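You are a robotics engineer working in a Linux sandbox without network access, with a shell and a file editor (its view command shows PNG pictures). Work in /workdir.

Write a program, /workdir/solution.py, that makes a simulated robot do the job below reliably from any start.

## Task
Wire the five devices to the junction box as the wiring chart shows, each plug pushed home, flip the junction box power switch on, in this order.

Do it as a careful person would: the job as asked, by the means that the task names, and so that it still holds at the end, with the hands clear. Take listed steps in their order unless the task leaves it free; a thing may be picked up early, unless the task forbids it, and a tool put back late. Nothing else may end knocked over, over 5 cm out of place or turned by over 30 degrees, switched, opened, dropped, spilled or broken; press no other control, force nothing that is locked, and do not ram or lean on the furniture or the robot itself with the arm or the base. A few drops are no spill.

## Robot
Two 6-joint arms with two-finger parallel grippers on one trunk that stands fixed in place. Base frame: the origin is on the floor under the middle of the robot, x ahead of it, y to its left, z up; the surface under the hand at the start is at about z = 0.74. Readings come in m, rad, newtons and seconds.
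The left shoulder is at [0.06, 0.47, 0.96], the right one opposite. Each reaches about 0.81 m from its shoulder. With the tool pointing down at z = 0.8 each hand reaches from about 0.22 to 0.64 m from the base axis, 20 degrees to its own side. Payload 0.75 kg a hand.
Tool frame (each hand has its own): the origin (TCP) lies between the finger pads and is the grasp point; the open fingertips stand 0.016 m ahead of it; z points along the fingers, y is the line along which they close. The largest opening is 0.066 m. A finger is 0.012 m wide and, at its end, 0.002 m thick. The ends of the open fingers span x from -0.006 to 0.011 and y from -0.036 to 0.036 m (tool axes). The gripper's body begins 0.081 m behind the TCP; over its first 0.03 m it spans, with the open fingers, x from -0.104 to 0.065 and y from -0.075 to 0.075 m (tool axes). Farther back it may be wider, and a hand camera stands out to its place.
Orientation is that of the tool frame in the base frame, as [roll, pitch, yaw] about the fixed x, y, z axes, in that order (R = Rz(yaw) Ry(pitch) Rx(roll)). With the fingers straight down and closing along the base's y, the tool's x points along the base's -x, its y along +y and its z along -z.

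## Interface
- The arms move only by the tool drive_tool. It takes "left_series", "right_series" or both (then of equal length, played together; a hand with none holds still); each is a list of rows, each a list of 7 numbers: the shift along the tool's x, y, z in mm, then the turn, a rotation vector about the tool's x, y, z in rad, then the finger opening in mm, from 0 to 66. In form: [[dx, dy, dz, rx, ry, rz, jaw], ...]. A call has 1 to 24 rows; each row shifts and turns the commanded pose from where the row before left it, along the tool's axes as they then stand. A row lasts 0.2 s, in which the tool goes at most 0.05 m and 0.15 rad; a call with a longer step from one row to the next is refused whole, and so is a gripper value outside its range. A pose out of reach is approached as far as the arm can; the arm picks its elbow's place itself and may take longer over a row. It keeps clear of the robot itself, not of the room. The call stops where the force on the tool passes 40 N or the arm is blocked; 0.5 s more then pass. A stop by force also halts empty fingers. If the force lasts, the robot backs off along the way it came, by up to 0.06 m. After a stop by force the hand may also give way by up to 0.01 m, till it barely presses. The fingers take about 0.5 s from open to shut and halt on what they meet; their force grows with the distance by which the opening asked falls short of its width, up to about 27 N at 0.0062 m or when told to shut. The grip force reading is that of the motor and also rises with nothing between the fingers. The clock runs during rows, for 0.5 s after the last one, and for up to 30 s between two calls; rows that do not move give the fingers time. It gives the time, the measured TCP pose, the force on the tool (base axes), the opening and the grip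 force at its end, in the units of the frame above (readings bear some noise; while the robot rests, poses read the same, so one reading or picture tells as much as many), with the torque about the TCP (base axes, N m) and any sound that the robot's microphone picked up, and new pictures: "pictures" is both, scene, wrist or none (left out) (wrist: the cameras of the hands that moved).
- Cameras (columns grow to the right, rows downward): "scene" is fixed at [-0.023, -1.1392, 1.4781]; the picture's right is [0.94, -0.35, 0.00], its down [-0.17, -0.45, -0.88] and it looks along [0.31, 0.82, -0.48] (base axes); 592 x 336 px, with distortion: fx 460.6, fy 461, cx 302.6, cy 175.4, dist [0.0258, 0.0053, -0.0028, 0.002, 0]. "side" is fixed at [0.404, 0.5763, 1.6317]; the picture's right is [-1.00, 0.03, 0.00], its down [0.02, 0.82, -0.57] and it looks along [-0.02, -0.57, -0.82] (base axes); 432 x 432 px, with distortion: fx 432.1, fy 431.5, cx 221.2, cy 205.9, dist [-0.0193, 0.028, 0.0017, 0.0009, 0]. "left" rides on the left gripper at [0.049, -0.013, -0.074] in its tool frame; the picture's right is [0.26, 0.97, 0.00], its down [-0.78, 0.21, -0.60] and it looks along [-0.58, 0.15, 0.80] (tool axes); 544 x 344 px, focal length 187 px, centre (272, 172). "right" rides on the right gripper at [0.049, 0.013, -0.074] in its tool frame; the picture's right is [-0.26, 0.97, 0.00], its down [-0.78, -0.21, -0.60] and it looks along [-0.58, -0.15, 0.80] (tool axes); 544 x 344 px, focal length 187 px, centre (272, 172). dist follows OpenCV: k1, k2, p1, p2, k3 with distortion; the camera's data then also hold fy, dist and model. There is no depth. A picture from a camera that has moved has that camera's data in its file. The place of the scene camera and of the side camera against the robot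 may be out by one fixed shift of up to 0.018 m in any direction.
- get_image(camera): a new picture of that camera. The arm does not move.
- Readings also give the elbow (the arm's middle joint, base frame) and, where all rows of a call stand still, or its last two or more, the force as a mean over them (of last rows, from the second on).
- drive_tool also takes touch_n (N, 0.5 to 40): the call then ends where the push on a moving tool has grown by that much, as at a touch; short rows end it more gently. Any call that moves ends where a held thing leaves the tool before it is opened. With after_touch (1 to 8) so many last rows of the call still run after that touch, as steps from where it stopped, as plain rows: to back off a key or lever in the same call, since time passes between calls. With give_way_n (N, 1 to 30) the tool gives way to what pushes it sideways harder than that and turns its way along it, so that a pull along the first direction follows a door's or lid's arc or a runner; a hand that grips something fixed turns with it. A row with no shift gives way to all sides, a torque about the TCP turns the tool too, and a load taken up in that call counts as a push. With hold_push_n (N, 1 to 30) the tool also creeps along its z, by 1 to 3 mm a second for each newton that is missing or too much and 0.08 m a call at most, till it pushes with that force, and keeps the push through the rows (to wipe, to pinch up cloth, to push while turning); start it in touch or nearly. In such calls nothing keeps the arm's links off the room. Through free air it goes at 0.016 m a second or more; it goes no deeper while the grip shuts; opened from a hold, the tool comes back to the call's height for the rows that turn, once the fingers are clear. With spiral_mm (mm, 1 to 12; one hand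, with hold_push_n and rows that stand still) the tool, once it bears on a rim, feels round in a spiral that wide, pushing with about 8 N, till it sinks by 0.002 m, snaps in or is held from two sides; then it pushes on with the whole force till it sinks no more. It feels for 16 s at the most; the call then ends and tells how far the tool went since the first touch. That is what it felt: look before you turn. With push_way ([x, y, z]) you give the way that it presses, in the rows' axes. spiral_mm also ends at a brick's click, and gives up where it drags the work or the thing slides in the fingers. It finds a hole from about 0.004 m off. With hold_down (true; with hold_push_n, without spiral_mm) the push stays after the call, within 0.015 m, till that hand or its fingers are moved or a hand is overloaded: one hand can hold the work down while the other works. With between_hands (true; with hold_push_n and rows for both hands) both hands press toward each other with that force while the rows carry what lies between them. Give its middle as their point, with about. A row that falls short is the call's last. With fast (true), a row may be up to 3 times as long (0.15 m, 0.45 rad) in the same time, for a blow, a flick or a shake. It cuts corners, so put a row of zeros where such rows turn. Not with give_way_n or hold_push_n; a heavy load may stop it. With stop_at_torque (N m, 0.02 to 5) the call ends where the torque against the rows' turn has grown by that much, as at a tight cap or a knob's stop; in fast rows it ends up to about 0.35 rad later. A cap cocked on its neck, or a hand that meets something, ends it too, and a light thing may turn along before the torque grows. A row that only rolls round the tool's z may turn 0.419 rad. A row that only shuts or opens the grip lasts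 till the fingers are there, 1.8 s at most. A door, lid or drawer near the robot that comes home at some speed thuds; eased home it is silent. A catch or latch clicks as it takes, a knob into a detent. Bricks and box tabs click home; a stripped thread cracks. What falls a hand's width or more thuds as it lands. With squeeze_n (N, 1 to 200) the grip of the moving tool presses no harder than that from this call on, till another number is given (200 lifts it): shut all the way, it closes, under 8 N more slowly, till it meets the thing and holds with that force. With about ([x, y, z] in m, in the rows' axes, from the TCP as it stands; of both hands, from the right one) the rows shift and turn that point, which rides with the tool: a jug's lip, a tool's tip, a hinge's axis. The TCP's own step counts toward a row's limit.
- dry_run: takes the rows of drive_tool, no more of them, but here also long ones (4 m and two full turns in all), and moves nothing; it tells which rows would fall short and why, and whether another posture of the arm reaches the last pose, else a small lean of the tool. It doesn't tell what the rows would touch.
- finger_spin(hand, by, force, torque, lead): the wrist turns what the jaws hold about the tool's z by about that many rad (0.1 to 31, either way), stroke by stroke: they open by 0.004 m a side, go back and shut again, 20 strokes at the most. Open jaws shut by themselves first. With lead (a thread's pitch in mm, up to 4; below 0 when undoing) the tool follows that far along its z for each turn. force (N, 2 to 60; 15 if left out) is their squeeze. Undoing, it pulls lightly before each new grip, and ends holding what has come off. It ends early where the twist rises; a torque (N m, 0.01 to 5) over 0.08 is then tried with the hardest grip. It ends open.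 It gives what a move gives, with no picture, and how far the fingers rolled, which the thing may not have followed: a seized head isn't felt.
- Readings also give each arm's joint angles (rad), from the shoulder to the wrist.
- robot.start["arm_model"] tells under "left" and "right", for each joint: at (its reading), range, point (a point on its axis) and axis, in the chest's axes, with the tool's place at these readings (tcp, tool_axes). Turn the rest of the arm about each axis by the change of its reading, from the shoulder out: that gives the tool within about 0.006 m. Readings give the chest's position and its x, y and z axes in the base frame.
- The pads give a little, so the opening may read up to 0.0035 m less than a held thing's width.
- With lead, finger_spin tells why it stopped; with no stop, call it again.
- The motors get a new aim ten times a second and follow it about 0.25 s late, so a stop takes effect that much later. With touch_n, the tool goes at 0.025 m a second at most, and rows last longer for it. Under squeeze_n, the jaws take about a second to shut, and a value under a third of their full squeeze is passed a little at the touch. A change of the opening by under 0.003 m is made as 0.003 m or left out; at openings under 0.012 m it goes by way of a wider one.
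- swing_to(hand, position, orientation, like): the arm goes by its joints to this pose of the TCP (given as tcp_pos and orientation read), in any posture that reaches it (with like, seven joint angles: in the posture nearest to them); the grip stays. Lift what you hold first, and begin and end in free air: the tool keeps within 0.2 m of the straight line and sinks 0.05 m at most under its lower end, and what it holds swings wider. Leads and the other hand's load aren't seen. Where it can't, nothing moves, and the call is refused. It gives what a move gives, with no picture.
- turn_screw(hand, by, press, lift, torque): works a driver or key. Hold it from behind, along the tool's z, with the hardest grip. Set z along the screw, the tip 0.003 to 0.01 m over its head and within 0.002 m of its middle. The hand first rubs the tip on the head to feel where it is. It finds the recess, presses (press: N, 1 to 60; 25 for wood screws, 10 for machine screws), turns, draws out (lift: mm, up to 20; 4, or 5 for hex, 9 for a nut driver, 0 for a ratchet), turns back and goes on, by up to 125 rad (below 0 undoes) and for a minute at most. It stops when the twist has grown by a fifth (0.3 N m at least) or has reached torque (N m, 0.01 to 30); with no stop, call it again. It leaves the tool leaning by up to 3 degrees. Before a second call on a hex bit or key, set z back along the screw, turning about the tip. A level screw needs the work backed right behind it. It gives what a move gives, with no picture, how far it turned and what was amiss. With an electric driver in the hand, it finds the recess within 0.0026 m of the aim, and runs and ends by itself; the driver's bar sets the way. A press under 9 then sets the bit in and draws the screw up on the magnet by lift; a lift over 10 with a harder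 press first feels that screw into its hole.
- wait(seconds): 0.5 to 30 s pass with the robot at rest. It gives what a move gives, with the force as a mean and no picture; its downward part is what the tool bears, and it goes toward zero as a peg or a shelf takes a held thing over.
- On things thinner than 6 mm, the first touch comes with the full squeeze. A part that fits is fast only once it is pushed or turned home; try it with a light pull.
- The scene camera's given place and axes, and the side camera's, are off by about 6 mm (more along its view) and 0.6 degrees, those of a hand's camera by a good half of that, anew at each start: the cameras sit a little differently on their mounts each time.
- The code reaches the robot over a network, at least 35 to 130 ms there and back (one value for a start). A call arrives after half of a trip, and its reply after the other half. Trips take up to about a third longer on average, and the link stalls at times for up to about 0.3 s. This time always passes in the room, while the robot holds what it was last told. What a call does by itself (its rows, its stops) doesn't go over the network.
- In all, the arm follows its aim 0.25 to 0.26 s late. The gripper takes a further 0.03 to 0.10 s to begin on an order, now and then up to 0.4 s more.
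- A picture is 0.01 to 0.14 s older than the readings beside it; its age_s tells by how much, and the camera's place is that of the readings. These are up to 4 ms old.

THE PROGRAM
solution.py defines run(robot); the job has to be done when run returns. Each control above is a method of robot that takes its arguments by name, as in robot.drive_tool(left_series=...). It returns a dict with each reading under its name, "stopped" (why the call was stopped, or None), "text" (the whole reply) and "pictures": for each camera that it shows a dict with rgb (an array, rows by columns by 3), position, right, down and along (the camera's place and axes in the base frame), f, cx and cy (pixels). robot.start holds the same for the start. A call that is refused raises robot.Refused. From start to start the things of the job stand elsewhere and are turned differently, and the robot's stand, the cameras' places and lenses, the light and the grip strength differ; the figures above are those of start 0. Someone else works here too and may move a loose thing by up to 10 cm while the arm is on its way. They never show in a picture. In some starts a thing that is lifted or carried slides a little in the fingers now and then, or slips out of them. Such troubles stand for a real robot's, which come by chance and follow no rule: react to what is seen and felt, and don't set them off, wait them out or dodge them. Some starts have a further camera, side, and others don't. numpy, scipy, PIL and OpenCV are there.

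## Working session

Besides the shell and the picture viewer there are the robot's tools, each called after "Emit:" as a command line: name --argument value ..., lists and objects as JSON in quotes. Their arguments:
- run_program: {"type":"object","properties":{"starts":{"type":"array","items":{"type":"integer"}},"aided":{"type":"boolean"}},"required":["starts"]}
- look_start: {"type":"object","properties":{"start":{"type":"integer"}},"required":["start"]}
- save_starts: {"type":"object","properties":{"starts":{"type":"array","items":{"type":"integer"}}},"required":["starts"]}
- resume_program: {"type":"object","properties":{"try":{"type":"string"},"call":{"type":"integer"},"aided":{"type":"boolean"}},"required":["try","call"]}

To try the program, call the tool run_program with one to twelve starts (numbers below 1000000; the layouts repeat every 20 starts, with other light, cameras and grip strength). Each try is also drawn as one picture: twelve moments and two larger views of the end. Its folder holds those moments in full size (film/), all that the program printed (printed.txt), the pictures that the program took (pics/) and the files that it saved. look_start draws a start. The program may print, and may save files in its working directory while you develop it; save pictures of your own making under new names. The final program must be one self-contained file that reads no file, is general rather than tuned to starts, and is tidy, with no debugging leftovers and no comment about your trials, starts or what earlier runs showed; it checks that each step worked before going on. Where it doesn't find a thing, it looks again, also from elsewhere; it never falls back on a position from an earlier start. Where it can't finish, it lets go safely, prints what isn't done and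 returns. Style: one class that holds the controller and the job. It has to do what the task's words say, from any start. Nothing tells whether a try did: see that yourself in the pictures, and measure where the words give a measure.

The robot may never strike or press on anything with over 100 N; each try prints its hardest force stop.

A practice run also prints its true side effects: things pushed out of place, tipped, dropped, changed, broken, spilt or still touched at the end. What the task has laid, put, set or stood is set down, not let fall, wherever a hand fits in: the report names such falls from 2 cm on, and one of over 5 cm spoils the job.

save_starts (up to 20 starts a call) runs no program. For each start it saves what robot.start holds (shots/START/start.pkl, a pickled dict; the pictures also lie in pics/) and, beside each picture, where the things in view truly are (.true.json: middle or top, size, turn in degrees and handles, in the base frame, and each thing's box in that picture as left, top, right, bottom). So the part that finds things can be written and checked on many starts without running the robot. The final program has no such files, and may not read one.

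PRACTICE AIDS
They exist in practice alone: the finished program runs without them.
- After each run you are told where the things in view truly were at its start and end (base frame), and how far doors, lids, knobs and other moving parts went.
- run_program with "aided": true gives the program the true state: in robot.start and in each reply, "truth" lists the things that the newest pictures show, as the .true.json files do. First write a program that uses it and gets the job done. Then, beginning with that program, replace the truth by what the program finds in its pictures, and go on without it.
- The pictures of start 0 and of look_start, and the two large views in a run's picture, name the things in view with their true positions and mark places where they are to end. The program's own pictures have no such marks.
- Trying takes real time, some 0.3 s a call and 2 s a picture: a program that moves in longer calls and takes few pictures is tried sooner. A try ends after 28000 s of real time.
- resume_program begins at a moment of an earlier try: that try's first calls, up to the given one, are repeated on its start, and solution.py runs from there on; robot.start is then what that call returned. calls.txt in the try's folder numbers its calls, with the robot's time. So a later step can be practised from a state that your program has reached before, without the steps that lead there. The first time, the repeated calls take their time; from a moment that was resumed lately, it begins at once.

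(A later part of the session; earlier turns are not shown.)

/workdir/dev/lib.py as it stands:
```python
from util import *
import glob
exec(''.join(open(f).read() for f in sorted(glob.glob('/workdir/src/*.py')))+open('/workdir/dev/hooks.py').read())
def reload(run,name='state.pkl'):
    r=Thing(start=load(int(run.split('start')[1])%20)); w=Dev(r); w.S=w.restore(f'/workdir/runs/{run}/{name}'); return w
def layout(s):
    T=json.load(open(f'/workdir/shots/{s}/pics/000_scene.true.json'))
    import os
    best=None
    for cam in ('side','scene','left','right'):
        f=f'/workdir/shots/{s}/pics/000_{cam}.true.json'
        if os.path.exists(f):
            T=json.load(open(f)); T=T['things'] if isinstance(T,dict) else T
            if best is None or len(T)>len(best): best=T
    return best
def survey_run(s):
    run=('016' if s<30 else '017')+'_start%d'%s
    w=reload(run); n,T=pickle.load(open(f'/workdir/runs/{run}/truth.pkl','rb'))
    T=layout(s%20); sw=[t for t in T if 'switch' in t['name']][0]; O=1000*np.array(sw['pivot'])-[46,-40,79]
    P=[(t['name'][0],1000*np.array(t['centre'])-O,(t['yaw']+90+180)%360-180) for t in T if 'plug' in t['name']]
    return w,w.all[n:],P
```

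```bash
cd /workdir; cat src/e_setup.py src/f_survey.py; cat dev/hooks.py; cat dev/bad.sh dev/lg.sh dev/sub.py
```

```text
    # ------------------------------------------------------------ finding the panel

    def rest_pose(self, arm):
        return self.to_panel(np.array([270.0, 440.0 * arm.side, 1010.0]), attitude(0, 10))

    def reachable(self, arm, place, yaw, pitch):
        """A pose near this one that the arm reaches, rolled toward its shoulder if need be."""
        for back, roll in itertools.product(range(0, 300, 25), (0, 12, 24)):
            pose = np.array(place, float) + back * arm.side * Y, attitude(yaw, pitch, -roll * arm.side)
            if self.joints_for(arm, *pose) is not None:
                return pose
        return self.rest_pose(arm)

    def find_panel(self):
        """Finds the panel and calibrates both arms on it."""
        for arm in self.arms:
            self.swing(arm, *self.to_base(*self.rest_pose(arm)))
        for arm in self.arms:
            views = [self.look(arm)]
            for x, y, z, pitch in ((430, 90, 950, 20), (400, 0, 940, 25), (430, 170, 930, 20), (380, -60, 980, 10)):
                self.move(arm, self.reachable(arm, self.to_panel(np.array([x, y * arm.side + 40, z]), Z)[0], 0, pitch))
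                views.append(self.look(arm))
                self.calibrate_mount(views)
                found = self.acquire(self.place_view(views[-1]))
                if found:
                    break
            else:
                return False
            if not self.sightings:
                self.origin = found[2]
            self.sightings.append((views[-1], *found[:2]))
            self.calibrate(3)
            self.calibrate()
            for x, y, z, yaw, pitch in ((-45, 40, 150, 12, 22), (-45, -20, 95, 0, 35), (-45, 70, 85, -15, 35),
                                        (-45, 190, 85, 0, 30), (-45, 200, 150, -25, 20), (-60, 200, 250, 15, 0)):
                self.move(arm, self.reachable(arm, (x, y * arm.side, z), yaw * arm.side, pitch))
                views.append(self.look(arm))
                self.sightings.append((views[-1], *self.sight_marks(views[-1], 9)))
                self.calibrate()
            self.calibrate_mount(views)
            self.calibrate()
            self.move(arm, self.rest_pose(arm))
        self.sightings = [(view, *self.sight_marks(view, 3)) for view, _, _ in self.sightings]
        self.calibrate()
        return True

    # ------------------------------------------------------------ looking over the bench

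    def take_over(self, arm):
        """Sends the other arm out of the way."""
        for other in self.arms:
            if other is not arm and np.linalg.norm(self.pose(other)[0] - self.rest_pose(other)[0]) > 30:
                self.travel(other, *self.rest_pose(other))

    def travel(self, arm, place, axes):
        """Takes an empty hand to this pose, above everything on the bench."""
        arm.trim = np.zeros(3)
        if arm.astray:
            self.move(arm, raised(self.pose(arm), max(TRAVEL_HEIGHT - self.pose(arm)[0][2], 5)))
            self.regain_aim(arm)
        here, now = self.pose(arm)
        height = max(TRAVEL_HEIGHT, min(here[2], place[2]))
        up, over = ([(np.r_[p[:2], height], r)] * bool(p[2] < height - 5) for p, r in ((here, now), (place, axes)))
        for way in (up + over, up + [self.rest_pose(arm)] + over):
            if self.path(arm, way + [(place, axes)], 35.0):
                return self.move(arm, *way, (place, axes))
        self.move(arm, (here + 60 * Z, now))
        self.swing(arm, *self.to_base(*self.rest_pose(arm)))
        return self.move(arm, *over, (place, axes))

    def lookouts(self):
        """Poses that look down on the bench, each with the cells that it shows well."""
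        found = []
        for arm in self.arms:
            view = self.in_hand(next(v for v, _, _ in self.sightings if v.arm is arm))
            blind = finger_mask(view, 66.0, 14)
            blind[:14] = blind[-14:] = blind[:, :14] = blind[:, -14:] = 1
            for x, y, z, pitch in itertools.product((-190, -130, -70, -10), range(-480, 481, 60), (170, 230), (-25, -12, 0)):
                place, axes = np.array([x, y, z], float), attitude(0, pitch) @ rotation(np.radians(15) * arm.side * Z)
                if self.joints_for(arm, place, axes) is not None:
                    there = Thing(**{**vars(view), "place": place + axes @ view.place, "axes": axes @ view.axes})
                    steep = unit(there.place - BENCH_CELLS)[:, 2] > 0.72
                    shown = steep & (sample(blind, project(there, BENCH_CELLS), 1.0) < 0.5)
                    found.append(Thing(arm=arm, pose=(place, axes), shown=shown))
        return found

    def survey(self, wanted, share=0.97, shun=()):
        """Takes as few pictures as show the wanted cells of the bench, from other posts than those to shun."""
        self.posts = self.posts or self.lookouts()
        posts = [post for post in self.posts
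                 if all(np.linalg.norm(post.pose[0] - view.post.pose[0]) > 70 or post.arm is not view.arm for view in shun)]
        left = wanted & np.any([post.shown for post in posts], axis=0)
        chosen, enough = [], (1 - share) * left.sum()
        while left.sum() > enough:
            chosen.append(max(posts, key=lambda post: (post.shown & left).sum()))
            left &= ~chosen[-1].shown
        views = []
        for arm in sorted(self.arms, key=lambda a: a.side * self.to_base(*self.pose(a))[0][1]):
            for post in sorted((p for p in chosen if p.arm is arm), key=lambda p: arm.side * p.pose[0][1] * (-1 if views else 1)):
                self.take_over(arm)
                arm.jaw = 66.0
                self.travel(arm, *post.pose)
                views.append(self.look_at_bench(arm))
                views[-1].post = post
        return views

    def look_at_bench(self, arm):
        """A view with its colour maps, in which the fingers and the seated plugs are blanked out."""
        view = self.look(arm)
        view.maps = colour_maps(view, self.hidden(view))
        for name in self.seated:
            paint_out(view, seated_plug(name), (0, 0, 0, 0))
        view.soft = cv2.GaussianBlur(view.maps, (0, 0), 0.6)
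        return view

    def find_leads(self):
        """The leads that still have a loose plug. While one is missing, the bench is looked over again from elsewhere."""
        wanted = np.ones(len(BENCH_CELLS), bool)
        if self.leads:
            known = np.concatenate([np.linspace(lead.plugs[0].pose[:2], lead.plugs[1].pose[:2], 9) for lead in self.leads]
                                   + [lead.path[:, :2] for lead in self.leads if lead.path is not None])
            wanted = np.linalg.norm(BENCH_CELLS[:, None, :2] - known, axis=-1).min(1) < 75
        views = []
        for least in (0.67, 0.64, 0.6):
            views += self.survey(wanted | bool(views), shun=views)
            plugs = sorted(find_plugs(views, least), key=lambda plug: -plug.score)
            found = {kind: [plug for plug in plugs if plug.kind == kind] for kind in KINDS}
            if any(plug.score > 0.72 for kind in KINDS for plug in found[kind][self.empty_sockets(kind):]):
                self.doubt = bool(self.check_seats())
            self.views, self.leads = views, []
            for kind in KINDS:
                empty = self.empty_sockets(kind)
                begun = [seated_plug(name) for name in self.seated if SOCKETS[name][1] == kind and PARTNER[name] not in self.seated]
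                self.leads += pair_up(views, begun + found[kind][:empty + 1], (empty - len(begun)) // 2)
            if sum(lead.fit > 0.1 for lead in self.leads) + len(self.arches()) == len(CHART):
                break
        return self.leads

    def empty_sockets(self, kind):
        return sum(name not in self.seated for name in SOCKETS if SOCKETS[name][1] == kind)

    def check_seats(self):
        """Looks at the seated plugs; those that aren't there any more are struck off. Gives the gaps of those that stand out."""
        unseen, proud, self.doubt = set(self.seated), {}, False
        for arm, y in itertools.product(self.arms, (170, 36, -36, -140, -240, 100, -200)):
            pose = self.reachable(arm, (-45, y, 125), 0, 25)
            if abs(pose[0][1] - y) > 80 or not any(abs(SOCKETS[name][0] - pose[0][1]) < 110 for name in unseen):
                continue
            self.take_over(arm)
            arm.jaw = 66.0
            self.travel(arm, *pose)
            view = self.look(arm)
            for name in sorted(unseen):
                seen = seat_gap(view, name, self.hidden(view))
                if seen:
                    unseen.remove(name)
                    if seen[0] < 0.5:
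                        self.seated.remove(name)
                    elif seen[1] > 3:
                        proud[name] = seen[1]
        return proud

import pickle, time, sys, traceback
np.set_printoptions(precision=1, suppress=True, linewidth=170, floatmode='maxprec')
def ip(pose): return '(%.0f,%.0f,%.0f h%.0f r%.0f)' % (*pose[:3], (np.degrees(pose[3]) + 180) % 360 - 180, np.degrees(pose[4]))
class Dev(Wiring):
    def __init__(self, robot):
        self.all = []; self.trace = []; self.O = None; self.calls = 0; self.marks_ = {}; self.logf = None
        super().__init__(robot)
    def log(self, *a):
        with open('log.txt', 'a') as f: print('%5.0f #%d' % (self.reply['t'], self.calls), *a, file=f)
    def look(self, arm, *a, **k):
        v = super().look(arm, *a, **k); self.calls += 1; self.all.append(v); v.t = self.reply['t']; v.n = len(self.all) - 1; v.seated = set(self.seated); v.tag = sys._getframe(1).f_code.co_name
        if v.tag == 'look_at_bench': v.tag = sys._getframe(2).f_code.co_name
        self.all[-1] = Thing(**{k: x for k, x in vars(v).items() if k not in ('tone', 'picture')})
        return v
    def take_readings(self, reply):
        super().take_readings(reply); self.calls += reply is not self.robot.start
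        self.trace.append(dict(t=reply['t'], n=self.calls, text=reply['text'], q=[a.q.copy() for a in self.arms], F=[a.force for a in self.arms], gap=[a.gap for a in self.arms], aims=[getattr(a,'aim',None) for a in self.arms], jaws=[a.jaw for a in self.arms], seated=set(self.seated), nv=len(self.all)))
        heard = reply['text'].partition('heard:')[2].split('\n')[0]
        if reply.get('stopped') or (heard and heard.strip() not in ('snap', 'click')): self.log('   !!', sys._getframe(3).f_code.co_name, (reply.get('stopped') or '')[:130], heard)
    def dump(self, name='state.pkl'):
        arms = self.arms
        V = [Thing(**{k: x for k, x in vars(v).items() if k not in ('tone', 'picture', 'maps', 'soft', 'post')}) for v in self.all]
        pickle.dump(dict(views=V, arms=arms, origin=self.origin, heading=self.heading, trace=self.trace, sight=[(v.n, a, b) for v, a, b in self.sightings], marks=self.marks_), open(name, 'wb'))
    def mark(self):
        self.marks_[self.calls] = dict(seated=set(self.seated), aims=[a.aim for a in self.arms], jaws=[a.jaw for a in self.arms], n=len(self.all))
    def restore(self, name):
        S = pickle.load(open(name, 'rb')); self.arms = S['arms']; self.origin = S['origin']; self.heading = S['heading']
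        for n, _, _ in S['sight']: S['views'][n].tone = tone(S['views'][n].rgb)
        self.all = list(S['views']); self.sightings = [(S['views'][n], a, b) for n, a, b in S['sight']]
        return S
    def report(self):
        e = np.concatenate([np.linalg.norm(project(v, a) - b, axis=1) for v, a, b in self.sightings if len(a)])
        self.log('calibrated', np.percentile(e, [50, 90, 99]).round(2).tolist(), self.origin)
    def truth(self, cam='scene'):
        if 'truth' not in self.robot.start: return []
        d = self.robot.get_image(camera=cam); self.calls += 1; T = d['truth']; T = T['things'] if isinstance(T, dict) else T
        sw = [t for t in T if 'switch' in t['name']]
        if sw: self.O = 1000 * np.array(sw[0]['pivot']) - [46, -40, 79]
        return [np.r_[1000 * np.array(t['centre']) - self.O, np.radians(t['yaw'] + 90), np.radians(t['tilt'] - 90)] for t in T if 'plug' in t['name']] if self.O is not None else []
    def held(self, arm, tag):
        T = self.truth(); p, R = self.pose(arm)
        if T:
            q = min(T, key=lambda q: np.linalg.norm(q[:3] - p)); self.log('   ', tag, ip(q), 'in hand', R.T @ (q[:3] - p), 'gap %.1f' % arm.gap)
    def find_leads(self):
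        self.mark(); n = len(self.all); L = super().find_leads()
        self.log('survey', len(self.all) - n, 'views', L and ['%s %s %s %.2f' % (l.kind[0], l.plugs[0].socket or ip(l.plugs[0].pose), ip(l.plugs[1].pose), l.fit) for l in L], 'min %.2f' % min([p.score for l in L or [] for p in l.plugs] + [1]))
        return L
    def connect(self, plug, name):
        self.log('CONNECT', name, ip(plug.pose)); ok = super().connect(plug, name)
        if not ok: self.log('   FAILED', name)
        return ok
    def take(self, arm, plug, hold, *a):
        h = super().take(arm, plug, hold, *a); self.log('    take', arm.hand, '%.0f' % np.degrees(np.arcsin(hold[1][0, 2])), 'flip' * bool(hold[1][0, 0] > 0), None if h is None else h[0], 'tcp', self.pose(arm)[0], 'gap %.1f' % arm.gap, 'F', arm.force)
        if h is not None: self.held(arm, 'taken')
        return h
    def lay_down(self, arm, plug, hold, spot):
        self.log('    LAY', spot is None or ip(spot)); return super().lay_down(arm, plug, hold, spot)
    def shift(self, plug, spot=None, name=None):
        self.log('STAGE' if name else 'CLEAR', ip(plug.pose)); ok = super().shift(plug, spot, name)
        if not ok: self.log('   FAILED shift')
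        return ok
    def line_up(self, arm, mouth):
        n = self.calls; ok = super().line_up(arm, mouth); self.lined = (self.calls - n, self.pose(arm)[0] - mouth[0]); self.mouth = mouth[0]; self.held(arm, 'before'); self.look(arm); self.shoves = []
        if not ok: self.log('    MISS line_up', *self.lined)
        return ok
    def shove(self, arm, axes, force):
        ok = super().shove(arm, axes, force); d = self.pose(arm)[0] - self.mouth; self.shoves.append('%d:%.1f' % (force, d[0]) + ('/%.0f' % d[2] if abs(d[2]) > 0.9 else '')); return ok
    def rock(self, arm, axes, rise):
        self.shoves.append('r%+d' % rise); return super().rock(arm, axes, rise)
    def enter(self, arm, mouth):
        t = super().enter(arm, mouth)
        if t is None: self.log('    MISS', *self.lined, *self.shoves, self.pose(arm)[0] - mouth[0])
        else: self.shoves.insert(0, 'n%d t%.1f' % (self.lined[0], t - mouth[0][0]))
        return t
    def work_home(self, arm, *a):
        ok = super().work_home(arm, *a); self.log('    push', *self.shoves, 'SNAP' * ok); self.shoves = []
        if not ok: self.held(arm, 'STUCK')
        return ok
    def push_in(self, arm, plug, hold, name, roll):
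        ok = super().push_in(arm, plug, hold, name, roll); T = self.truth() if ok else []
        P = [ip(q) for q in T if q[2] > 38 and abs(q[0] + 14) > 1.2]
        if P: self.log('    PROUD', *P)
        return ok
    def press_switch(self):
        k = self.calls; ok = super().press_switch(); self.log('switch', self.calls - k, ok); return ok
    def drag(self, plug):
        n = self.calls; super().drag(plug); self.log('    DRAG', self.calls - n)
    def reseat(self, name, gap):
        self.log('RESEAT', name, gap); super().reseat(name, gap)
    def find_panel(self):
        ok = super().find_panel()
        if ok: self.report()
        return ok
    def check_seats(self):
        s = set(self.seated); n = len(self.all); r = super().check_seats(); self.log('seats', len(self.all) - n, 'views; lost', s - self.seated, 'proud', r); return r
    def say(self, arm, tag=''):
        p, R = self.pose(arm)
        extra = [l for l in self.reply['text'].split('\n') if not l.startswith(('left', 'right', 'chest', 't:'))]
        self.log(tag, p, Rotation.from_matrix(R @ np.diag([-1., 1, -1])).as_euler('yxz', degrees=True), 'F', arm.force, 'gap', arm.gap, self.reply['stopped'], extra)
def resume(robot, run, call, name='state.pkl'):
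    w = Dev.__new__(Dev); w.robot = robot; w.marks = landmarks(); w.trace = []; w.heard = ''; w.doubt = False; w.clearings = 0; w.laid = np.full(2, np.inf); w.posts = []; w.views = []; w.leads = []; w.setbacks = 0; w.O = None; w.marks_ = {}; w.calls = call
    S = w.restore('/workdir/runs/%s/%s' % (run, name)); m = S['marks'].get(call) or [dict(t, n=t['nv']) for t in S['trace'] if t['n'] == call][0]; w.seated = m['seated']; w.all = w.all[:m['n']]
    for a, aim, jaw in zip(w.arms, m['aims'], m['jaws']): a.aim, a.jaw, a.trim, a.astray = aim, jaw, np.zeros(3), False
    w.take_readings(robot.start)
    return w
#!/bin/bash
# only the notable lines: bad.sh run...
for r in "$@"; do echo "== $r"; grep -E "!!|FAILED|MISS|STUCK|PROUD|STAGE|DRAG|RESEAT|END|views None|lost \{|proud \{.[A-Za-z]| r[+-][0-9]+ [0-9]+:|switch [0-9]+ False|Error" /workdir/runs/$r/log.txt | cut -c1-130 | tr -s ' '; done
#!/bin/bash
# compact view of logs: lg.sh run...
for r in "$@"; do echo "== $r"; grep -v -E "survey|taken|before" /workdir/runs/$r/log.txt | cut -c1-170 | tr -s ' '; done
def sub(f,a,b):
    f=[x for x in __import__('glob').glob('/workdir/src/*.py')+['/workdir/dev/hooks.py'] if f in x][0]
    s=open(f).read(); assert s.count(a)==1,(f,a,s.count(a)); open(f,'w').write(s.replace(a,b))
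def between(f,a,b,new):
    f=[x for x in __import__('glob').glob('/workdir/src/*.py')+['/workdir/dev/hooks.py'] if f in x][0]
    s=open(f).read(); i=s.index(a); k=s.index(b,i); open(f,'w').write(s[:i]+new+s[k:])
```

```bash
cd /workdir; cat src/a_geom.py src/c_plugs.py; ls runs | tail -20
```

```text
import heapq
import itertools
from types import SimpleNamespace as Thing

import cv2
import numpy as np
from scipy.spatial.transform import Rotation

HANDS = ("left", "right")
JOINTS = [0, 1, 3, 4, 5, 6]
X, Y, Z = np.eye(3)

# The panel's frame (mm): the origin is on the bench under socket X3, x points into the sockets, z up.
SOCKET_Z = 46.0
SOCKETS = {
    "light barrier": (205.4, "yellow", (15, 45, 130)),
    "gripper valve": (138.3, "black", (70, 40, 15)),
    "X1": (72.0, "yellow", (20, 26, 32)),
    "X2": (36.0, "yellow", (20, 26, 32)),
    "X3": (0.0, "yellow", (20, 26, 32)),
    "X4": (-36.0, "black", (20, 26, 32)),
    "X5": (-72.0, "black", (20, 26, 32)),
    "cylinder switch": (-138.3, "yellow", (20, 26, 32)),
    "pressure switch": (-205.4, "yellow", (10, 75, 115)),
    "signal lamp": (-270.5, "black", (130, 135, 135)),
}
CHART = {"X1": "cylinder switch", "X2": "light barrier", "X3": "pressure switch",
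         "X4": "signal lamp", "X5": "gripper valve"}
PARTNER = {**CHART, **{device: port for port, device in CHART.items()}}
HOLE_RADIUS = {"yellow": 4.2, "black": 5.7}
BOX_TOP = 76.2
ROCKER_END = np.array([36.0, -40.0, 85.0])
POWER_LAMP = np.array([47.0, -76.5, 78.5])


# ---------------------------------------------------------------- geometry

def unit(v):
    return v / np.maximum(np.linalg.norm(v, axis=-1, keepdims=True), 1e-12)


def rotation(vector):
    return cv2.Rodrigues(np.asarray(vector, float))[0]


def rotation_vector(matrix):
    return Rotation.from_matrix(matrix).as_rotvec()


def attitude(yaw=0.0, pitch=0.0, roll=0.0):
    """Tool axes: fingers down, leaned ahead by pitch, rolled about the heading, turned by yaw (degrees)."""
    return Rotation.from_euler("yxz", [-pitch, roll, yaw], degrees=True).as_matrix() @ np.diag([-1.0, 1.0, -1.0])


def forward(arm, q):
    """Tool place and axes, and a point and the direction of each joint's axis (base frame)."""
    turn, shift, points, axes = np.eye(3), np.zeros(3), [], []
    for point, axis, angle in zip(arm.points, arm.axes, q - arm.at):
        points.append(turn @ point + shift)
        axes.append(turn @ axis)
        turn = turn @ rotation(axis * angle)
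        shift = points[-1] - turn @ point
    return turn @ arm.tcp + shift, turn @ arm.tool, np.array(points), np.array(axes)


def jacobian(place, points, axes):
    return np.vstack([np.cross(axes, place - points).T, axes.T])


def inverse(arm, place, axes, q):
    """Joint angles near q that put the tool at this pose (base frame), or None."""
    q = np.array(q, float)
    for _ in range(40):
        p, r, points, directions = forward(arm, q)
        error = np.r_[(place - p) / 300, rotation_vector(axes @ r.T)]
        if np.abs(error).max() < 2e-6:
            return q
        j = jacobian(p, points, directions) / np.array([300, 300, 300, 1, 1, 1])[:, None]
        step = np.linalg.solve(j.T @ j + 1e-6 * np.eye(6), j.T @ error)
        q += step * min(1.0, 0.4 / np.abs(step).max())
        q[2] = max(q[2], 0.02)
    return None


def project(view, points):
    q = (np.asarray(points, float) - view.place) @ view.axes
    return q[..., :2] / np.maximum(q[..., 2:], 1e-3) * view.f + view.centre


def rays(view, pixels):
    q = (np.asarray(pixels, float) - view.centre) / view.f
    return unit(np.concatenate([q, np.ones_like(q[..., :1])], -1) @ view.axes.T)


def on_level(view, pixels, height):
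    r = rays(view, pixels)
    return view.place + r * (height - view.place[2]) / r[..., 2:]


def pixel_gradient(view, points):
    """How the pixels of these points change with the points' coordinates."""
    q = (points - view.place) @ view.axes
    g = np.zeros(q.shape[:-1] + (2, 3))
    g[..., 0, 0] = g[..., 1, 1] = view.f / q[..., 2]
    g[..., 2] = -view.f * q[..., :2] / q[..., 2:] ** 2
    return g @ view.axes.T


def sample(image, pixels, border=0.0):
    flat = np.asarray(pixels, np.float32)
    flat = flat.reshape(-1, flat.shape[-2], 2)
    out = cv2.remap(image, flat, None, cv2.INTER_LINEAR, borderValue=(border,) * 4)
    return out.reshape(np.shape(pixels)[:-1] + image.shape[2:])


def peak(score):
    """The best value of a score map and its place (column, row) to a fraction of a cell."""
    row, column = np.unravel_index(np.argmax(score), score.shape)
    place = np.array([column, row], float)
    for k, line, i in ((0, score[row], column), (1, score[:, column], row)):
        if 0 < i < len(line) - 1:
            place[k] += 0.5 * (line[i - 1] - line[i + 1]) / min(line[i - 1] - 2 * line[i] + line[i + 1], -1e-9)
    return float(score[row, column]), place



# ---------------------------------------------------------------- plugs

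KINDS = ("yellow", "black")
RADII = {"yellow": (4.0, 7.0, 6.5), "black": (5.5, 8.2, 7.7)}  # of the tip, the metal ring and the body
BENCH_EDGE = -248.0
TOUCH, HOME = -24.0, -14.0  # where a plug's middle is as its tip meets the socket, and when it is home


def on_bench(points):
    x, y = points[..., 0], points[..., 1]
    return (x > BENCH_EDGE + 3) & (x < 140) & (np.abs(y) < 580) & ((x < -8) | (y > 270) | (y < -329))


def direction(heading, rise=0.0):
    return np.stack(np.broadcast_arrays(np.cos(heading) * np.cos(rise), np.sin(heading) * np.cos(rise), np.sin(rise)), -1)


def colour_maps(view, hidden):
    """For each pixel: how far it is bare bench, yellow, black or metal; all 0 where it is hidden."""
    pixels = np.stack(np.meshgrid(*map(np.arange, hidden.shape[::-1])), -1)
    bench = on_bench(on_level(view, pixels, 0)) & (hidden < 0.5) & (rays(view, pixels)[..., 2] < -0.3)
    usual = np.median(view.rgb[bench if bench.any() else hidden < 0.5], axis=0).astype(np.uint8)
    ground = cv2.medianBlur(np.where(bench[..., None], view.rgb, usual), 2 * int(32 * view.f / max(view.place[2], 80)) + 1)
    rgb, ground = view.rgb + np.float32(12), ground + np.float32(12)
    light = np.log(rgb[..., 2] / ground[..., 2])
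    warmth = (np.log(rgb[..., 0] / ground[..., 0]) - light) / np.maximum(np.log(ground[..., 2] / ground[..., 0]), 0.2)
    strange = np.hypot(light / np.where(light < 0, 0.8, 0.3), np.maximum(warmth, 0) / 0.45)
    yellow = np.clip((rgb[..., :2].min(2) - rgb[..., 2]) / rgb.max(2) / 0.5 - 0.1, 0, 1)
    grey = np.clip((strange - 0.55) / 0.9, 0, 1) * (1 - yellow)
    metal = grey * np.clip((light + 0.55) / 0.6, 0, 1)
    return (np.dstack([1 - yellow - grey, yellow, grey - metal, metal]) * (1 - hidden[..., None])).astype(np.float32)


def plug_pattern(kind):
    """Points on and about a plug (along it, across it, toward the camera), their parts and the colours that suit."""
    tip, ring, body = RADII[kind]
    black, beside_black = (0, 0, 1, 0.55), (1, 0.8, 0, 0.3)
    own, beside = ((0, 1, 0, 0), (1, 0, 0.8, 0.8)) if kind == "yellow" else (black, beside_black)
    rows = []
    for part, stations, radii, colour, about in ((0, np.linspace(-12.5, 4.7, 7), body, own, beside),
                                                 (1, (-22, -19, -16), (3.0, 3.5, 4.0), own, beside),
                                                 (2, (7.5, 10.5, 13.5), ring, (0.1, 0, 0.15, 1), (1, 0.6, 0.6, 0)),
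                                                 (3, (18.5, 20.5, 22.5), tip, black, beside_black)):
        for s, r in np.broadcast(stations, radii):
            rows += [(s, u, np.sqrt(r * r - u * u), part, *colour) for u in np.linspace(1 - r, r - 1, 5)]
            rows += [(s, u, 0, 4, *about) for u in (-r - 3, -r - 1.2, r + 1.2, r + 3)]
    rows += [(s, u, tip / 2, 4, *beside_black) for s in (28, 30) for u in (-3, 0, 3)]
    rows += [(s, 0, 1, 1, *own) for s in (-26, -29)]
    rows = np.array(rows, np.float32)
    parts = rows[:, 3:4] == np.arange(5)
    return Thing(points=rows[:, :3], colours=rows[:, 4:], parts=(parts / parts.sum(0)).astype(np.float32))


PATTERNS = {kind: plug_pattern(kind) for kind in KINDS}
PART_WEIGHTS = np.array([0.28, 0.09, 0.22, 0.11, 0.30])  # body, boot, ring, tip, surroundings


def plug_fit(view, kind, poses):
    """How well plugs at these poses (x, y, z, heading, rise) explain the view, and what share of them it shows."""
    pattern = PATTERNS[kind]
    along = direction(poses[:, 3], poses[:, 4])
    across = unit(np.cross(along, view.place - poses[:, :3]))
    points = poses[:, None, :3] + pattern.points @ np.stack([along, across, np.cross(across, along)], 1)
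    seen = sample(view.maps, project(view, points))
    shown = seen.sum(-1) @ pattern.parts
    fits = (seen * pattern.colours).sum(-1) @ pattern.parts + 0.5 * (1 - shown)
    return np.exp(np.log(0.05 + 0.95 * fits) @ PART_WEIGHTS), shown @ PART_WEIGHTS


def climb(score, start, spread, rounds=9, count=160):
    """The values near start with the best score, by drawing ever closer samples about the best ones."""
    random = np.random.default_rng(0)
    middle, cover = np.array(start, float), np.diag(np.square(spread))
    for _ in range(rounds):
        tried = np.vstack([middle, random.multivariate_normal(middle, cover, count)])
        best = tried[np.argsort(-score(tried))[:count // 8]]
        cover = 0.15 * cover + 0.85 * (best - middle).T @ (best - middle) / len(best)
        middle = best.mean(0)
    return middle


def fit_plug(views, kind, pose, spread):
    """The plug near this pose that fits the views best; nearer views count more."""
    shares = np.array([plug_fit(view, kind, np.array([pose]))[1][0] for view in views])
    weights = np.array([np.linalg.norm(view.place - pose[:3]) ** -2 for view in views]) * shares ** 2 * (shares > 0.6)
    if not weights.any():
        return Thing(kind=kind, pose=np.array(pose), score=0.0, socket=None)
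    rest = RADII[kind][1]

    def fit(poses):
        return sum(w * plug_fit(view, kind, poses)[0] for view, w in zip(views, weights / weights.sum()) if w)

    def lying(poses):
        height = poses[:, 2] - rest
        return -0.012 * np.log1p((height / 2.5) ** 2 + (poses[:, 4] / 0.08) ** 2) - 0.02 * np.maximum(-height, 0)

    pose = climb(lambda poses: fit(poses) + lying(poses), pose, spread)
    score = float(fit(pose[None])[0])
    if pose[2] < rest + 3:
        pose[2], pose[4] = rest, 0.0
    return Thing(kind=kind, pose=pose, score=score, socket=None)


def plug_guesses(view, kind):
    """Rough poses of what looks like a plug of this kind on the bench, the likeliest first."""
    cells = np.stack(np.meshgrid(np.arange(-250, 140, 3.0), np.arange(-580, 580, 3.0), [RADII[kind][1]]), -1)[:, :, 0]
    seen = sample(view.maps, project(view, cells))
    thick = cv2.blur(seen @ PATTERNS[kind].colours[0], (3, 3))
    cells = cells[(thick > 0.62) & on_bench(cells) & (unit(view.place - cells)[..., 2] > 0.55)][:1300]
    if not len(cells):
        return []
    headings = np.radians(np.arange(0, 360, 15))
    poses = np.array([(*(cell + 3 * along), heading, 0) for cell in cells for heading, along in zip(headings, direction(headings))])
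    scores = np.concatenate([plug_fit(view, kind, poses[k:k + 1000])[0] for k in range(0, len(poses), 1000)])
    guesses = []
    while scores.max() > 0.58:
        guesses.append((scores.max(), poses[scores.argmax()]))
        scores[np.linalg.norm(poses[:, :3] - guesses[-1][1][:3], axis=1) < 13] = 0
    return guesses


def paint_out(view, plug, colour):
    """Fills the plug's outline in the view's colour maps."""
    ends = plug.pose[:3] + np.outer((-20, 20), direction(*plug.pose[3:]))
    width = 2 * RADII[plug.kind][1] * view.f / max((plug.pose[:3] - view.place) @ view.axes[:, 2], 30)
    a, b = np.clip(project(view, ends), -9999, 9999).round().astype(int)
    mask = cv2.line(np.zeros(view.maps.shape[:2], np.uint8), tuple(a), tuple(b), 1, int(width) + 1) > 0
    view.maps[mask] = view.maps[mask].sum(-1, keepdims=True) * np.float32(colour)


def find_plugs(views, least=0.67):
    """The loose plugs that the views show."""
    views = [Thing(**{**vars(view), "maps": view.maps.copy()}) for view in views]
    guesses = [(score, kind, view, pose) for view in views for kind in KINDS for score, pose in plug_guesses(view, kind)]
    plugs = []
    for _, kind, view, pose in sorted(guesses, key=lambda g: -g[0]):
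        if plug_fit(view, kind, pose[None])[0] < 0.55:
            continue
        plug = fit_plug(views, kind, pose, (2, 2, 1, 0.1, 0.04))
        if plug.score < least + 0.05:
            ray = view.place - pose[:3]
            raised = [fit_plug(views, kind, pose + np.r_[ray / ray[2] * height, 0, 0], (3, 3, 6, 0.1, 0.3)) for height in (14, 32)]
            plug = max([plug] + [p for p in raised if p.score > plug.score + 0.06], key=lambda p: p.score)
        if plug.score > least and on_bench(plug.pose):
            plugs.append(plug)
            for other in views:
                paint_out(other, plug, (0.6, 0.1, 0.2, 0.1))
    return plugs


def seated_plug(name):
    y, kind, _ = SOCKETS[name]
    return Thing(kind=kind, pose=np.array([HOME, y, SOCKET_Z, 0, 0]), score=1.0, socket=name)


def seat_gap(view, name, hidden):
    """How clearly the view shows a plug's ring at this socket, and how far that stands out (mm); None if unseen."""
    y, kind, _ = SOCKETS[name]
    _, ring, body = RADII[kind]
    middle = np.array([HOME + 6, y, SOCKET_Z])
    across = unit(np.cross(X, view.place - middle))
    gaps = np.arange(-4, 11, 0.5)
    arcs = np.array([[s * X + r * (np.sin(a) * across + np.cos(a) * np.cross(across, X)) for s in stations
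                      for a in np.linspace(-0.9, 0.9, 7)] for r, stations in ((body, (-1, -2, -3.5, -7)), (ring, (1, 2, 3.5, 6)))])
    pixels = project(view, middle + arcs.reshape(-1, 3) - gaps[:, None, None] * X)
    if sample(hidden, pixels[4:-8], 1.0).max() > 0.1 or unit(view.place - middle)[2] < 0.5:
        return None
    rgb = sample(view.rgb, pixels).reshape(len(gaps), 2, -1, 3) + 12.0
    level = np.log(rgb[..., 2] / rgb[..., 0] if kind == "yellow" else rgb.mean(-1)).mean(-1)
    step = level[:, 1] - level[:, 0]
    return step.max(), gaps[step.argmax()]
028_start29
028_start30
029_start20
029_start24
029_start25
029_start29
029_start30
030_start29
031_start25
031_start29
031_start31
031_start32
031_start35
031_start37
032_start41
032_start42
032_start43
032_start46
032_start47
032_start48
```

```bash
cd /workdir; grep -n -A14 "CONNECT X5" runs/032_start43/log.txt | cut -c1-220 | head -40; echo; grep -n -A14 "CONNECT signal" runs/032_start46/log.txt | cut -c1-220| head -30; echo;  grep -n -A22 "CONNECT X3" runs/032_start42/log.txt | cut -c1-220| head -40
```

```text
53:  452 #337 CONNECT X5 (-159,150,8 h2 r0)
54-  468 #344     take left 20  [-4.2  0.   9.4] tcp [-163.1  145.    17.6] gap 15.0 F [-0.4 -0.6  0.9]
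55-  468 #345     taken (-158,146,8 h3 r0) in hand [-1.5  0.9 10.8] gap 15.0
56-  477 #351     before (-26,-72,46 h1 r0) in hand [-1.7 -1.  10.5] gap 15.0
57-  495 #365    !! shove stopped in row 3 (left hand): the arm was blocked; the commanded pose is now the measured one 
58-  497 #366     push n4 t-0.2 4:1.7 8:2.9/-1 13:3.3/-1 18:4.3/-1 22:4.4 26:5.6 r-4 26:6.2/2 r+8 26:6.9/-2 r-12 26:8.8/2 r+8 
59-  497 #367     STUCK (-16,-72,46 h0 r0) in hand [-1.1 -0.6 10.8] gap 14.8
60-  511 #378    FAILED X5
61-  526 #389 seats 4 views; lost set() proud {}
62-  537 #398 survey 4 views ['y (-113,-397,7 h-28 r0) (-60,-295,7 h-27 r0) 0.85', 'y (-98,308,7 h1 r0) (-100,411,7 h1 r0) 0.82', 'b X5 (-158,151,8 h74 r0) 0.76'] min 0.83
63-  537 #398 CONNECT gripper valve (-158,151,8 h74 r0)
64-  550 #405     take left 20  [-8.4  0.   9.4] tcp [-159.8  141.7   17.3] gap 15.0 F [-0.7  0.5  1. ]
65-  550 #406     taken (-157,151,8 h74 r0) in hand [-5.9 -0.1 12.1] gap 15.0
66-  566 #417     before (-27,138,44 h1 r0) in hand [-5.2 -0.  13. ] gap 15.0
67-  574 #425     push n8 t-0.3 4:1.1 8:2.8/-1 13:3.9 18:8.8 16:9.1 SNAP

35:  312 #232 CONNECT signal lamp (-156,-220,8 h-10 r0)
36-  325 #239     take right 20  [-5.4  0.   9.6] tcp [-161.6 -216.8   17.8] gap 15.0 F [-2.4 -3.1  5.7]
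37-  325 #240     taken (-154,-220,8 h-6 r0) in hand [-4.  -2.4 11.9] gap 15.0
38-  338 #250     before (-25,-273,44 h0 r3) in hand [-4.2 -0.5 12.8] gap 15.0
39-  346 #258     push n8 t-1.4 4:0.3 8:1.7 13:2.3 18:3.7/-1 22:5.5 26:12.0/-2 
40-  346 #259     STUCK (-16,-270,45 h1 r4) in hand [ 1.7 -0.3  8.6] gap 15.0
41-  354 #265     push 22:-14.1/2 16:-14.0/1 SNAP
42-  357 #269     PROUD (-16,-271,45 h3 r3)
43-  369 #280 survey 5 views ['y (-159,-376,7 h-4 r0) (-159,-273,7 h-3 r0) 0.89', 'y (-88,316,7 h-33 r0) (-24,412,7 h-32 r0) 0.79', 'b signal lamp (-149,-111,8 h49 r0) 0.89', 'b (-94,120,8 h-4 r0) (-86,236,8 h-4 r0) 0.84
44-  369 #280 CONNECT X4 (-149,-111,8 h49 r0)
45-  383 #288     take left 20  [-7.2  0.   9.4] tcp [-167.3 -117.5   21.7] gap 15.0 F [ 2.8 -4.9 -1.8]
46-  383 #289     taken (-162,-110,13 h51 r0) in hand [-5.6  0.8 11.3] gap 15.0
47-  393 #295     before (-27,-35,46 h1 r0) in hand [-5.1  0.2 11.6] gap 15.0
48-  401 #303     push n4 t-0.3 4:1.6 8:3.0 13:4.4 18:8.6 16:8.8 SNAP
49-  404 #307     PROUD (-16,-271,45 h2 r3)

71:  547 #430 CONNECT X3 (-98,-311,7 h-3 r0)
72-  559 #437     take right 20  [-5.7  0.  11.2] tcp [-105.1 -310.5   18.2] gap 12.0 F [-5.8 -4.5 10.8]
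73-  559 #438     taken (-97,-311,7 h-3 r0) in hand [-3.8 -0.  13.3] gap 12.0
74-  573 #447     before (-25,-1,45 h0 r0) in hand [-3.2 -1.  14. ] gap 12.0
75-  581 #455    !! shove stopped in row 3 (right hand): the arm was blocked; the commanded pose is now the measured one 
76-  584 #457    !! shove stopped in row 3 (right hand): the arm was blocked; the commanded pose is now the measured one 
77-  587 #459    !! shove stopped in row 3 (right hand): the arm was blocked; the commanded pose is now the measured one 
78-  590 #461    !! shove stopped in row 3 (right hand): the arm was blocked; the commanded pose is now the measured one 
79-  595 #464     push n6 t-1.4 4:-0.2 8:2.1 13:3.3 18:3.6 22:4.4 26:3.9 r-4 26:4.8/4 r+8 26:3.0 r-12 26:5.2/7 r+16 26:2.2 r-8 
80-  595 #465     STUCK (-18,-1,49 h0 r-9) in hand [-2.1 -0.6 16.2] gap 12.0
81-  609 #476    FAILED X3
82-  623 #487 seats 4 views; lost set() proud {'X3': np.float64(5.0)}
83-  623 #487 RESEAT X3 5.0
84-  637 #496     before (-27,0,47 h-1 r-4) in hand [-2.9 -0.5 12.1] gap 12.1
85-  653 #510     push n4 t0.9 4:2.2 8:3.0 13:4.2 18:5.5 22:5.9 26:8.5 r-4 26:9.7 r+8 26:10.1/-3 16:10.3/-2 SNAP
86-  664 #522 seats 4 views; lost set() proud {}
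87-  672 #527 survey 2 views ['y X3 (-128,-205,7 h-62 r0) 0.80'] min 0.71
88-  672 #527 CONNECT pressure switch (-128,-205,7 h-62 r0)
89-  684 #535     take right 15  [-5.2  0.  10.9] tcp [-144.9 -196.5   24.4] gap 12.0 F [ 0.7  2.  -1.3]
90-  684 #536     taken (-142,-203,14 h-59 r0) in hand [-4.1 -0.9 11.9] gap 12.0
91-  696 #544     before (-26,-206,46 h-1 r-1) in hand [-2.9 -0.4 12.2] gap 12.0
92-  703 #551     push n6 t-0.3 4:2.0 8:3.4 13:5.0 18:8.8 16:9.1 SNAP
93-  717 #564 seats 4 views; lost set() proud {}
```

```bash
cd /workdir; cat dev/f3.py; cat dev/q3.py; ls runs/032_start43; cat runs/032_start43/printed.txt | tail -5
```

```text
from lib import *
w=reload(sys.argv[1]); k=int(sys.argv[2]); 
for a,b in zip(sys.argv[3::2],sys.argv[4::2]):
  for t in w.S['trace']:
    if float(a)<=t['t']<=float(b): print(t['t'], w.pose(w.arms[k],t['q'][k])[0], w.to_panel(*t['aims'][k])[0], '%.1f'%t['gap'][k], t['F'][k], t['q'][k].round(2).tolist(), 'STOP'*('stopped' in t['text']))
  print()
from lib import *
# usage: run t0 t1 [tags]  -> tile of views
w=reload(sys.argv[1]); t0,t1=map(float,sys.argv[2:4]); tags=sys.argv[4].split(',') if len(sys.argv)>4 else None
V=[v for v in w.all if t0<=v.t<=t1 and (not tags or v.tag in tags)]; ims=[]
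s=1.5 if len(V)<=4 else 1
for v in V:
    im=flip(up(gamma(v.rgb,0.7),s)); cv2.putText(im,'%d %s %.0f'%(v.n,v.tag,v.t),(5,20),0,0.6,(255,0,0),2); ims.append(im)
save('q',tile(ims,2 if len(V)<=4 else 3))
calls.txt
film
film.png
log.txt
pics
printed.txt
solution.py
state.pkl
All five devices are wired and the power is on.
```

```bash
cd /workdir/dev; python3 f3.py 032_start43 0 484 512 | cut -c1-150; python3 f3.py 032_start42 1 578 610 | cut -c1-150
```

```text
484.8 [-23.8 -69.3  54.8] [-17.1 -67.1  64. ] 15.0 [ 3.8 -3.7  1.3] [0.97, 0.98, 0.92, -0.3, 0.97, 1.06] 
486.1 [-22.6 -70.5  56.2] [-17.  -67.1  64. ] 15.0 [-8.1 11.6  7.4] [0.98, 1.01, 0.86, -0.29, 1.02, 1.07] 
487.3 [-22.  -70.4  57.6] [ -7.1 -59.6  67.4] 15.0 [-6.8  5.8  2.5] [0.96, 1.03, 0.79, -0.21, 1.09, 1.0] 
488.6 [-22.  -69.9  57.5] [-15.2 -66.8  65.7] 14.8 [ 0.4 -0.5  4.3] [0.95, 1.02, 0.81, -0.21, 1.07, 1.0] 
490.5 [-23.5 -70.2  53.7] [-11.8 -63.9  77.8] 14.8 [ 0.3 -4.9 -3. ] [0.99, 0.97, 0.97, -0.38, 0.91, 1.13] 
491.8 [-21.3 -70.   53.8] [-16.6 -67.4  62.4] 14.8 [-3.6  2.7  8. ] [0.99, 0.97, 0.96, -0.38, 0.92, 1.13] 
493.8 [-19.2 -70.3  57.5] [ -4.3 -59.1  68.5] 14.8 [-5.7  4.5 -0.2] [0.93, 1.09, 0.68, -0.14, 1.18, 0.94] 
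495.1 [-19.4 -69.6  57.2] [-12.5 -66.5  66.9] 14.8 [-0.5  1.2 -3.9] [0.93, 1.06, 0.72, -0.14, 1.15, 0.93] STOP
496.7 [-20.6 -70.1  55.7] [ -9.1 -63.4  79.5] 14.8 [ 0.1 -5.9 -6.7] [0.97, 1.0, 0.88, -0.27, 1.0, 1.04] 
497.9 [ -9.9 -69.1  73.9] [ -9.1 -63.4  79.5] 19.7 [ 1.3 -3.5 -1.6] [0.96, 0.97, 0.88, -0.29, 0.99, 1.05] 
500.3 [-41.  -72.8  73.3] [-46.5 -70.1  78.2] 19.7 [ 2.6 -4.6 -1.3] [1.0, 0.9, 1.01, -0.31, 0.94, 1.12] 
501.1 [-40.8 -74.3  73.6] [-40.3 -67.1  65.3] 19.7 [-1.7  2.   0. ] [1.0, 0.91, 1.0, -0.31, 0.95, 1.12] 
502.3 [-39.1 -73.9  73.7] [-40.3 -67.1  65.3] 0.0 [-2.1  2.1  1.2] [1.0, 0.91, 0.99, -0.3, 0.95, 1.1] 
503.6 [-38.  -74.8  74.1] [-40.3 -67.1  65.3] 19.0 [ 0.6 -0.6  0.5] [1.0, 0.91, 0.99, -0.31, 0.94, 1.1] 
505.4 [-43.5 -71.3  63.8] [-49.2 -66.4  54.1] 19.0 [-1.1  1.7  0.4] [1.0, 0.91, 1.02, -0.31, 0.93, 1.12] 
506.2 [-41.3 -75.1  66.5] [-40.3 -67.2  59.3] 19.0 [-2.5  3.   1.3] [1.01, 0.93, 0.99, -0.31, 0.94, 1.12] 
507.5 [-40.3 -75.4  66.8] [-40.3 -67.2  59.3] 0.0 [-1.5  2.1  0.4] [1.0, 0.93, 0.99, -0.31, 0.94, 1.12] 
508.5 [-38.2 -78.7  76.3] [-37.7 -73.7  81.7] 0.0 [ 2.3 -4.1 -1.1] [1.0, 0.91, 0.99, -0.32, 0.93, 1.12] 
509.7 [-38.1 -78.3  76.3] [-37.7 -73.7  81.7] 21.9 [ 2.1 -2.9 -0.4] [1.0, 0.91, 1.0, -0.32, 0.93, 1.12] 
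511.2 [-38.9 -77.4 149.8] [-39.9 -77.7 160.4] 21.9 [ 0.5 -0.6 -1. ] [1.01, 0.79, 0.98, -0.3, 1.02, 1.08] 

578.9 [-26.1  -2.   56.7] [-22.7  10.2  77.6] 12.0 [-2.5 -2.4  0.6] [1.0, 1.01, 0.88, -0.25, 0.88, 1.04] 
580.0 [-25.3  -2.2  57.5] [-23.2   8.8  71.4] 12.0 [-2.3 -0.4  4.7] [1.0, 1.0, 0.89, -0.26, 0.87, 1.04] 
581.2 [-25.8  -2.6  56.5] [-22.4   8.8  71.4] 12.0 [ 0.7  2.2 -0.4] [1.0, 1.0, 0.9, -0.26, 0.86, 1.04] STOP
582.5 [-25.3  -2.8  61.3] [-12.6   0.7  74.5] 12.0 [-3.6 -1.  -9.5] [0.98, 1.02, 0.82, -0.17, 0.95, 0.99] 
583.8 [-25.   -2.5  61.4] [-22.    7.9  72.9] 12.0 [0.8 2.6 4.1] [0.98, 1.03, 0.79, -0.16, 0.97, 0.98] STOP
585.4 [-26.9  -2.7  57.4] [-18.7   6.   85.6] 12.0 [ 0.8  7.2 -7. ] [1.02, 0.97, 0.96, -0.35, 0.8, 1.13] 
586.6 [-26.8  -2.6  57.1] [-24.4  10.2  70. ] 12.0 [-0.7  1.1  3.3] [1.02, 0.97, 0.97, -0.35, 0.78, 1.13] STOP
588.6 [-24.7  -3.7  64.7] [-11.5  -0.4  75.8] 12.0 [-4.9 -2.8 -8.5] [0.96, 1.05, 0.74, -0.1, 1.03, 0.94] 
589.8 [-24.5  -3.4  64.5] [-21.2   7.   74.2] 12.0 [-0.3  1.4  3.9] [0.96, 1.05, 0.73, -0.09, 1.04, 0.94] STOP
592.2 [-28.2  -3.3  57.8] [-20.7   7.   83.5] 12.0 [-3.   2.4 -5.6] [1.04, 0.95, 1.03, -0.46, 0.73, 1.23] 
593.4 [-27.6  -3.2  57.8] [-26.3  11.1  69.1] 12.0 [-2.2 -2.7 -2.4] [1.04, 0.95, 1.03, -0.47, 0.73, 1.23] 
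595.0 [-25.6  -4.   63.2] [-14.4   1.8  73.1] 12.0 [-6.  -5.8 -4.6] [1.0, 0.98, 0.91, -0.26, 0.86, 1.05] 
596.1 [-11.   -8.5  70.4] [-14.4   1.8  73.1] 17.0 [-1.5 -2.5 -0.5] [0.98, 0.98, 0.89, -0.26, 0.86, 1.05] 
598.5 [-42.8   1.3  75. ] [-51.   12.   84.3] 17.0 [ 2.3  4.1 -0.9] [1.03, 0.92, 1.0, -0.28, 0.81, 1.11] 
599.2 [-41.9   1.8  74.6] [-44.4   9.   70.8] 17.0 [-2.5 -3.9  0.6] [1.03, 0.93, 0.98, -0.28, 0.82, 1.11] 
600.4 [-40.8   1.2  74.6] [-44.4   9.   70.8] 0.0 [-2.6 -3.9  0.2] [1.03, 0.93, 0.98, -0.28, 0.82, 1.11] 
601.6 [-40.5   2.7  74.7] [-44.4   9.   70.8] 17.0 [-0.5 -2.   0. ] [1.03, 0.93, 0.98, -0.28, 0.82, 1.11] 
603.5 [-44.   -0.9  64. ] [-53.2   8.3  59.3] 17.0 [1.8 1.6 0.4] [1.03, 0.93, 1.01, -0.29, 0.79, 1.11] 
604.3 [-41.4   0.5  68.3] [-44.4   9.2  64.7] 17.0 [-1.5 -1.7  1. ] [1.03, 0.93, 0.99, -0.28, 0.81, 1.1] 
605.5 [-40.3   1.3  68.9] [-44.4   9.2  64.7] 0.0 [-0.1 -0.7  0.5] [1.03, 0.93, 0.99, -0.28, 0.8, 1.1] 
606.8 [-39.    3.4  76.6] [-42.2  15.1  90.2] 0.0 [0.7 1.  0. ] [1.03, 0.93, 0.98, -0.28, 0.81, 1.1] 
608.0 [-38.1   4.   78.3] [-42.2  15.1  90.2] 20.0 [ 1.4  1.9 -1.3] [1.03, 0.92, 0.98, -0.28, 0.8, 1.1] 
609.4 [-38.9   3.8 153.6] [-43.9  16.9 169.6] 20.0 [ 0.4 -0.4 -0.6] [1.03, 0.81, 0.95, -0.26, 0.92, 1.07] 
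```

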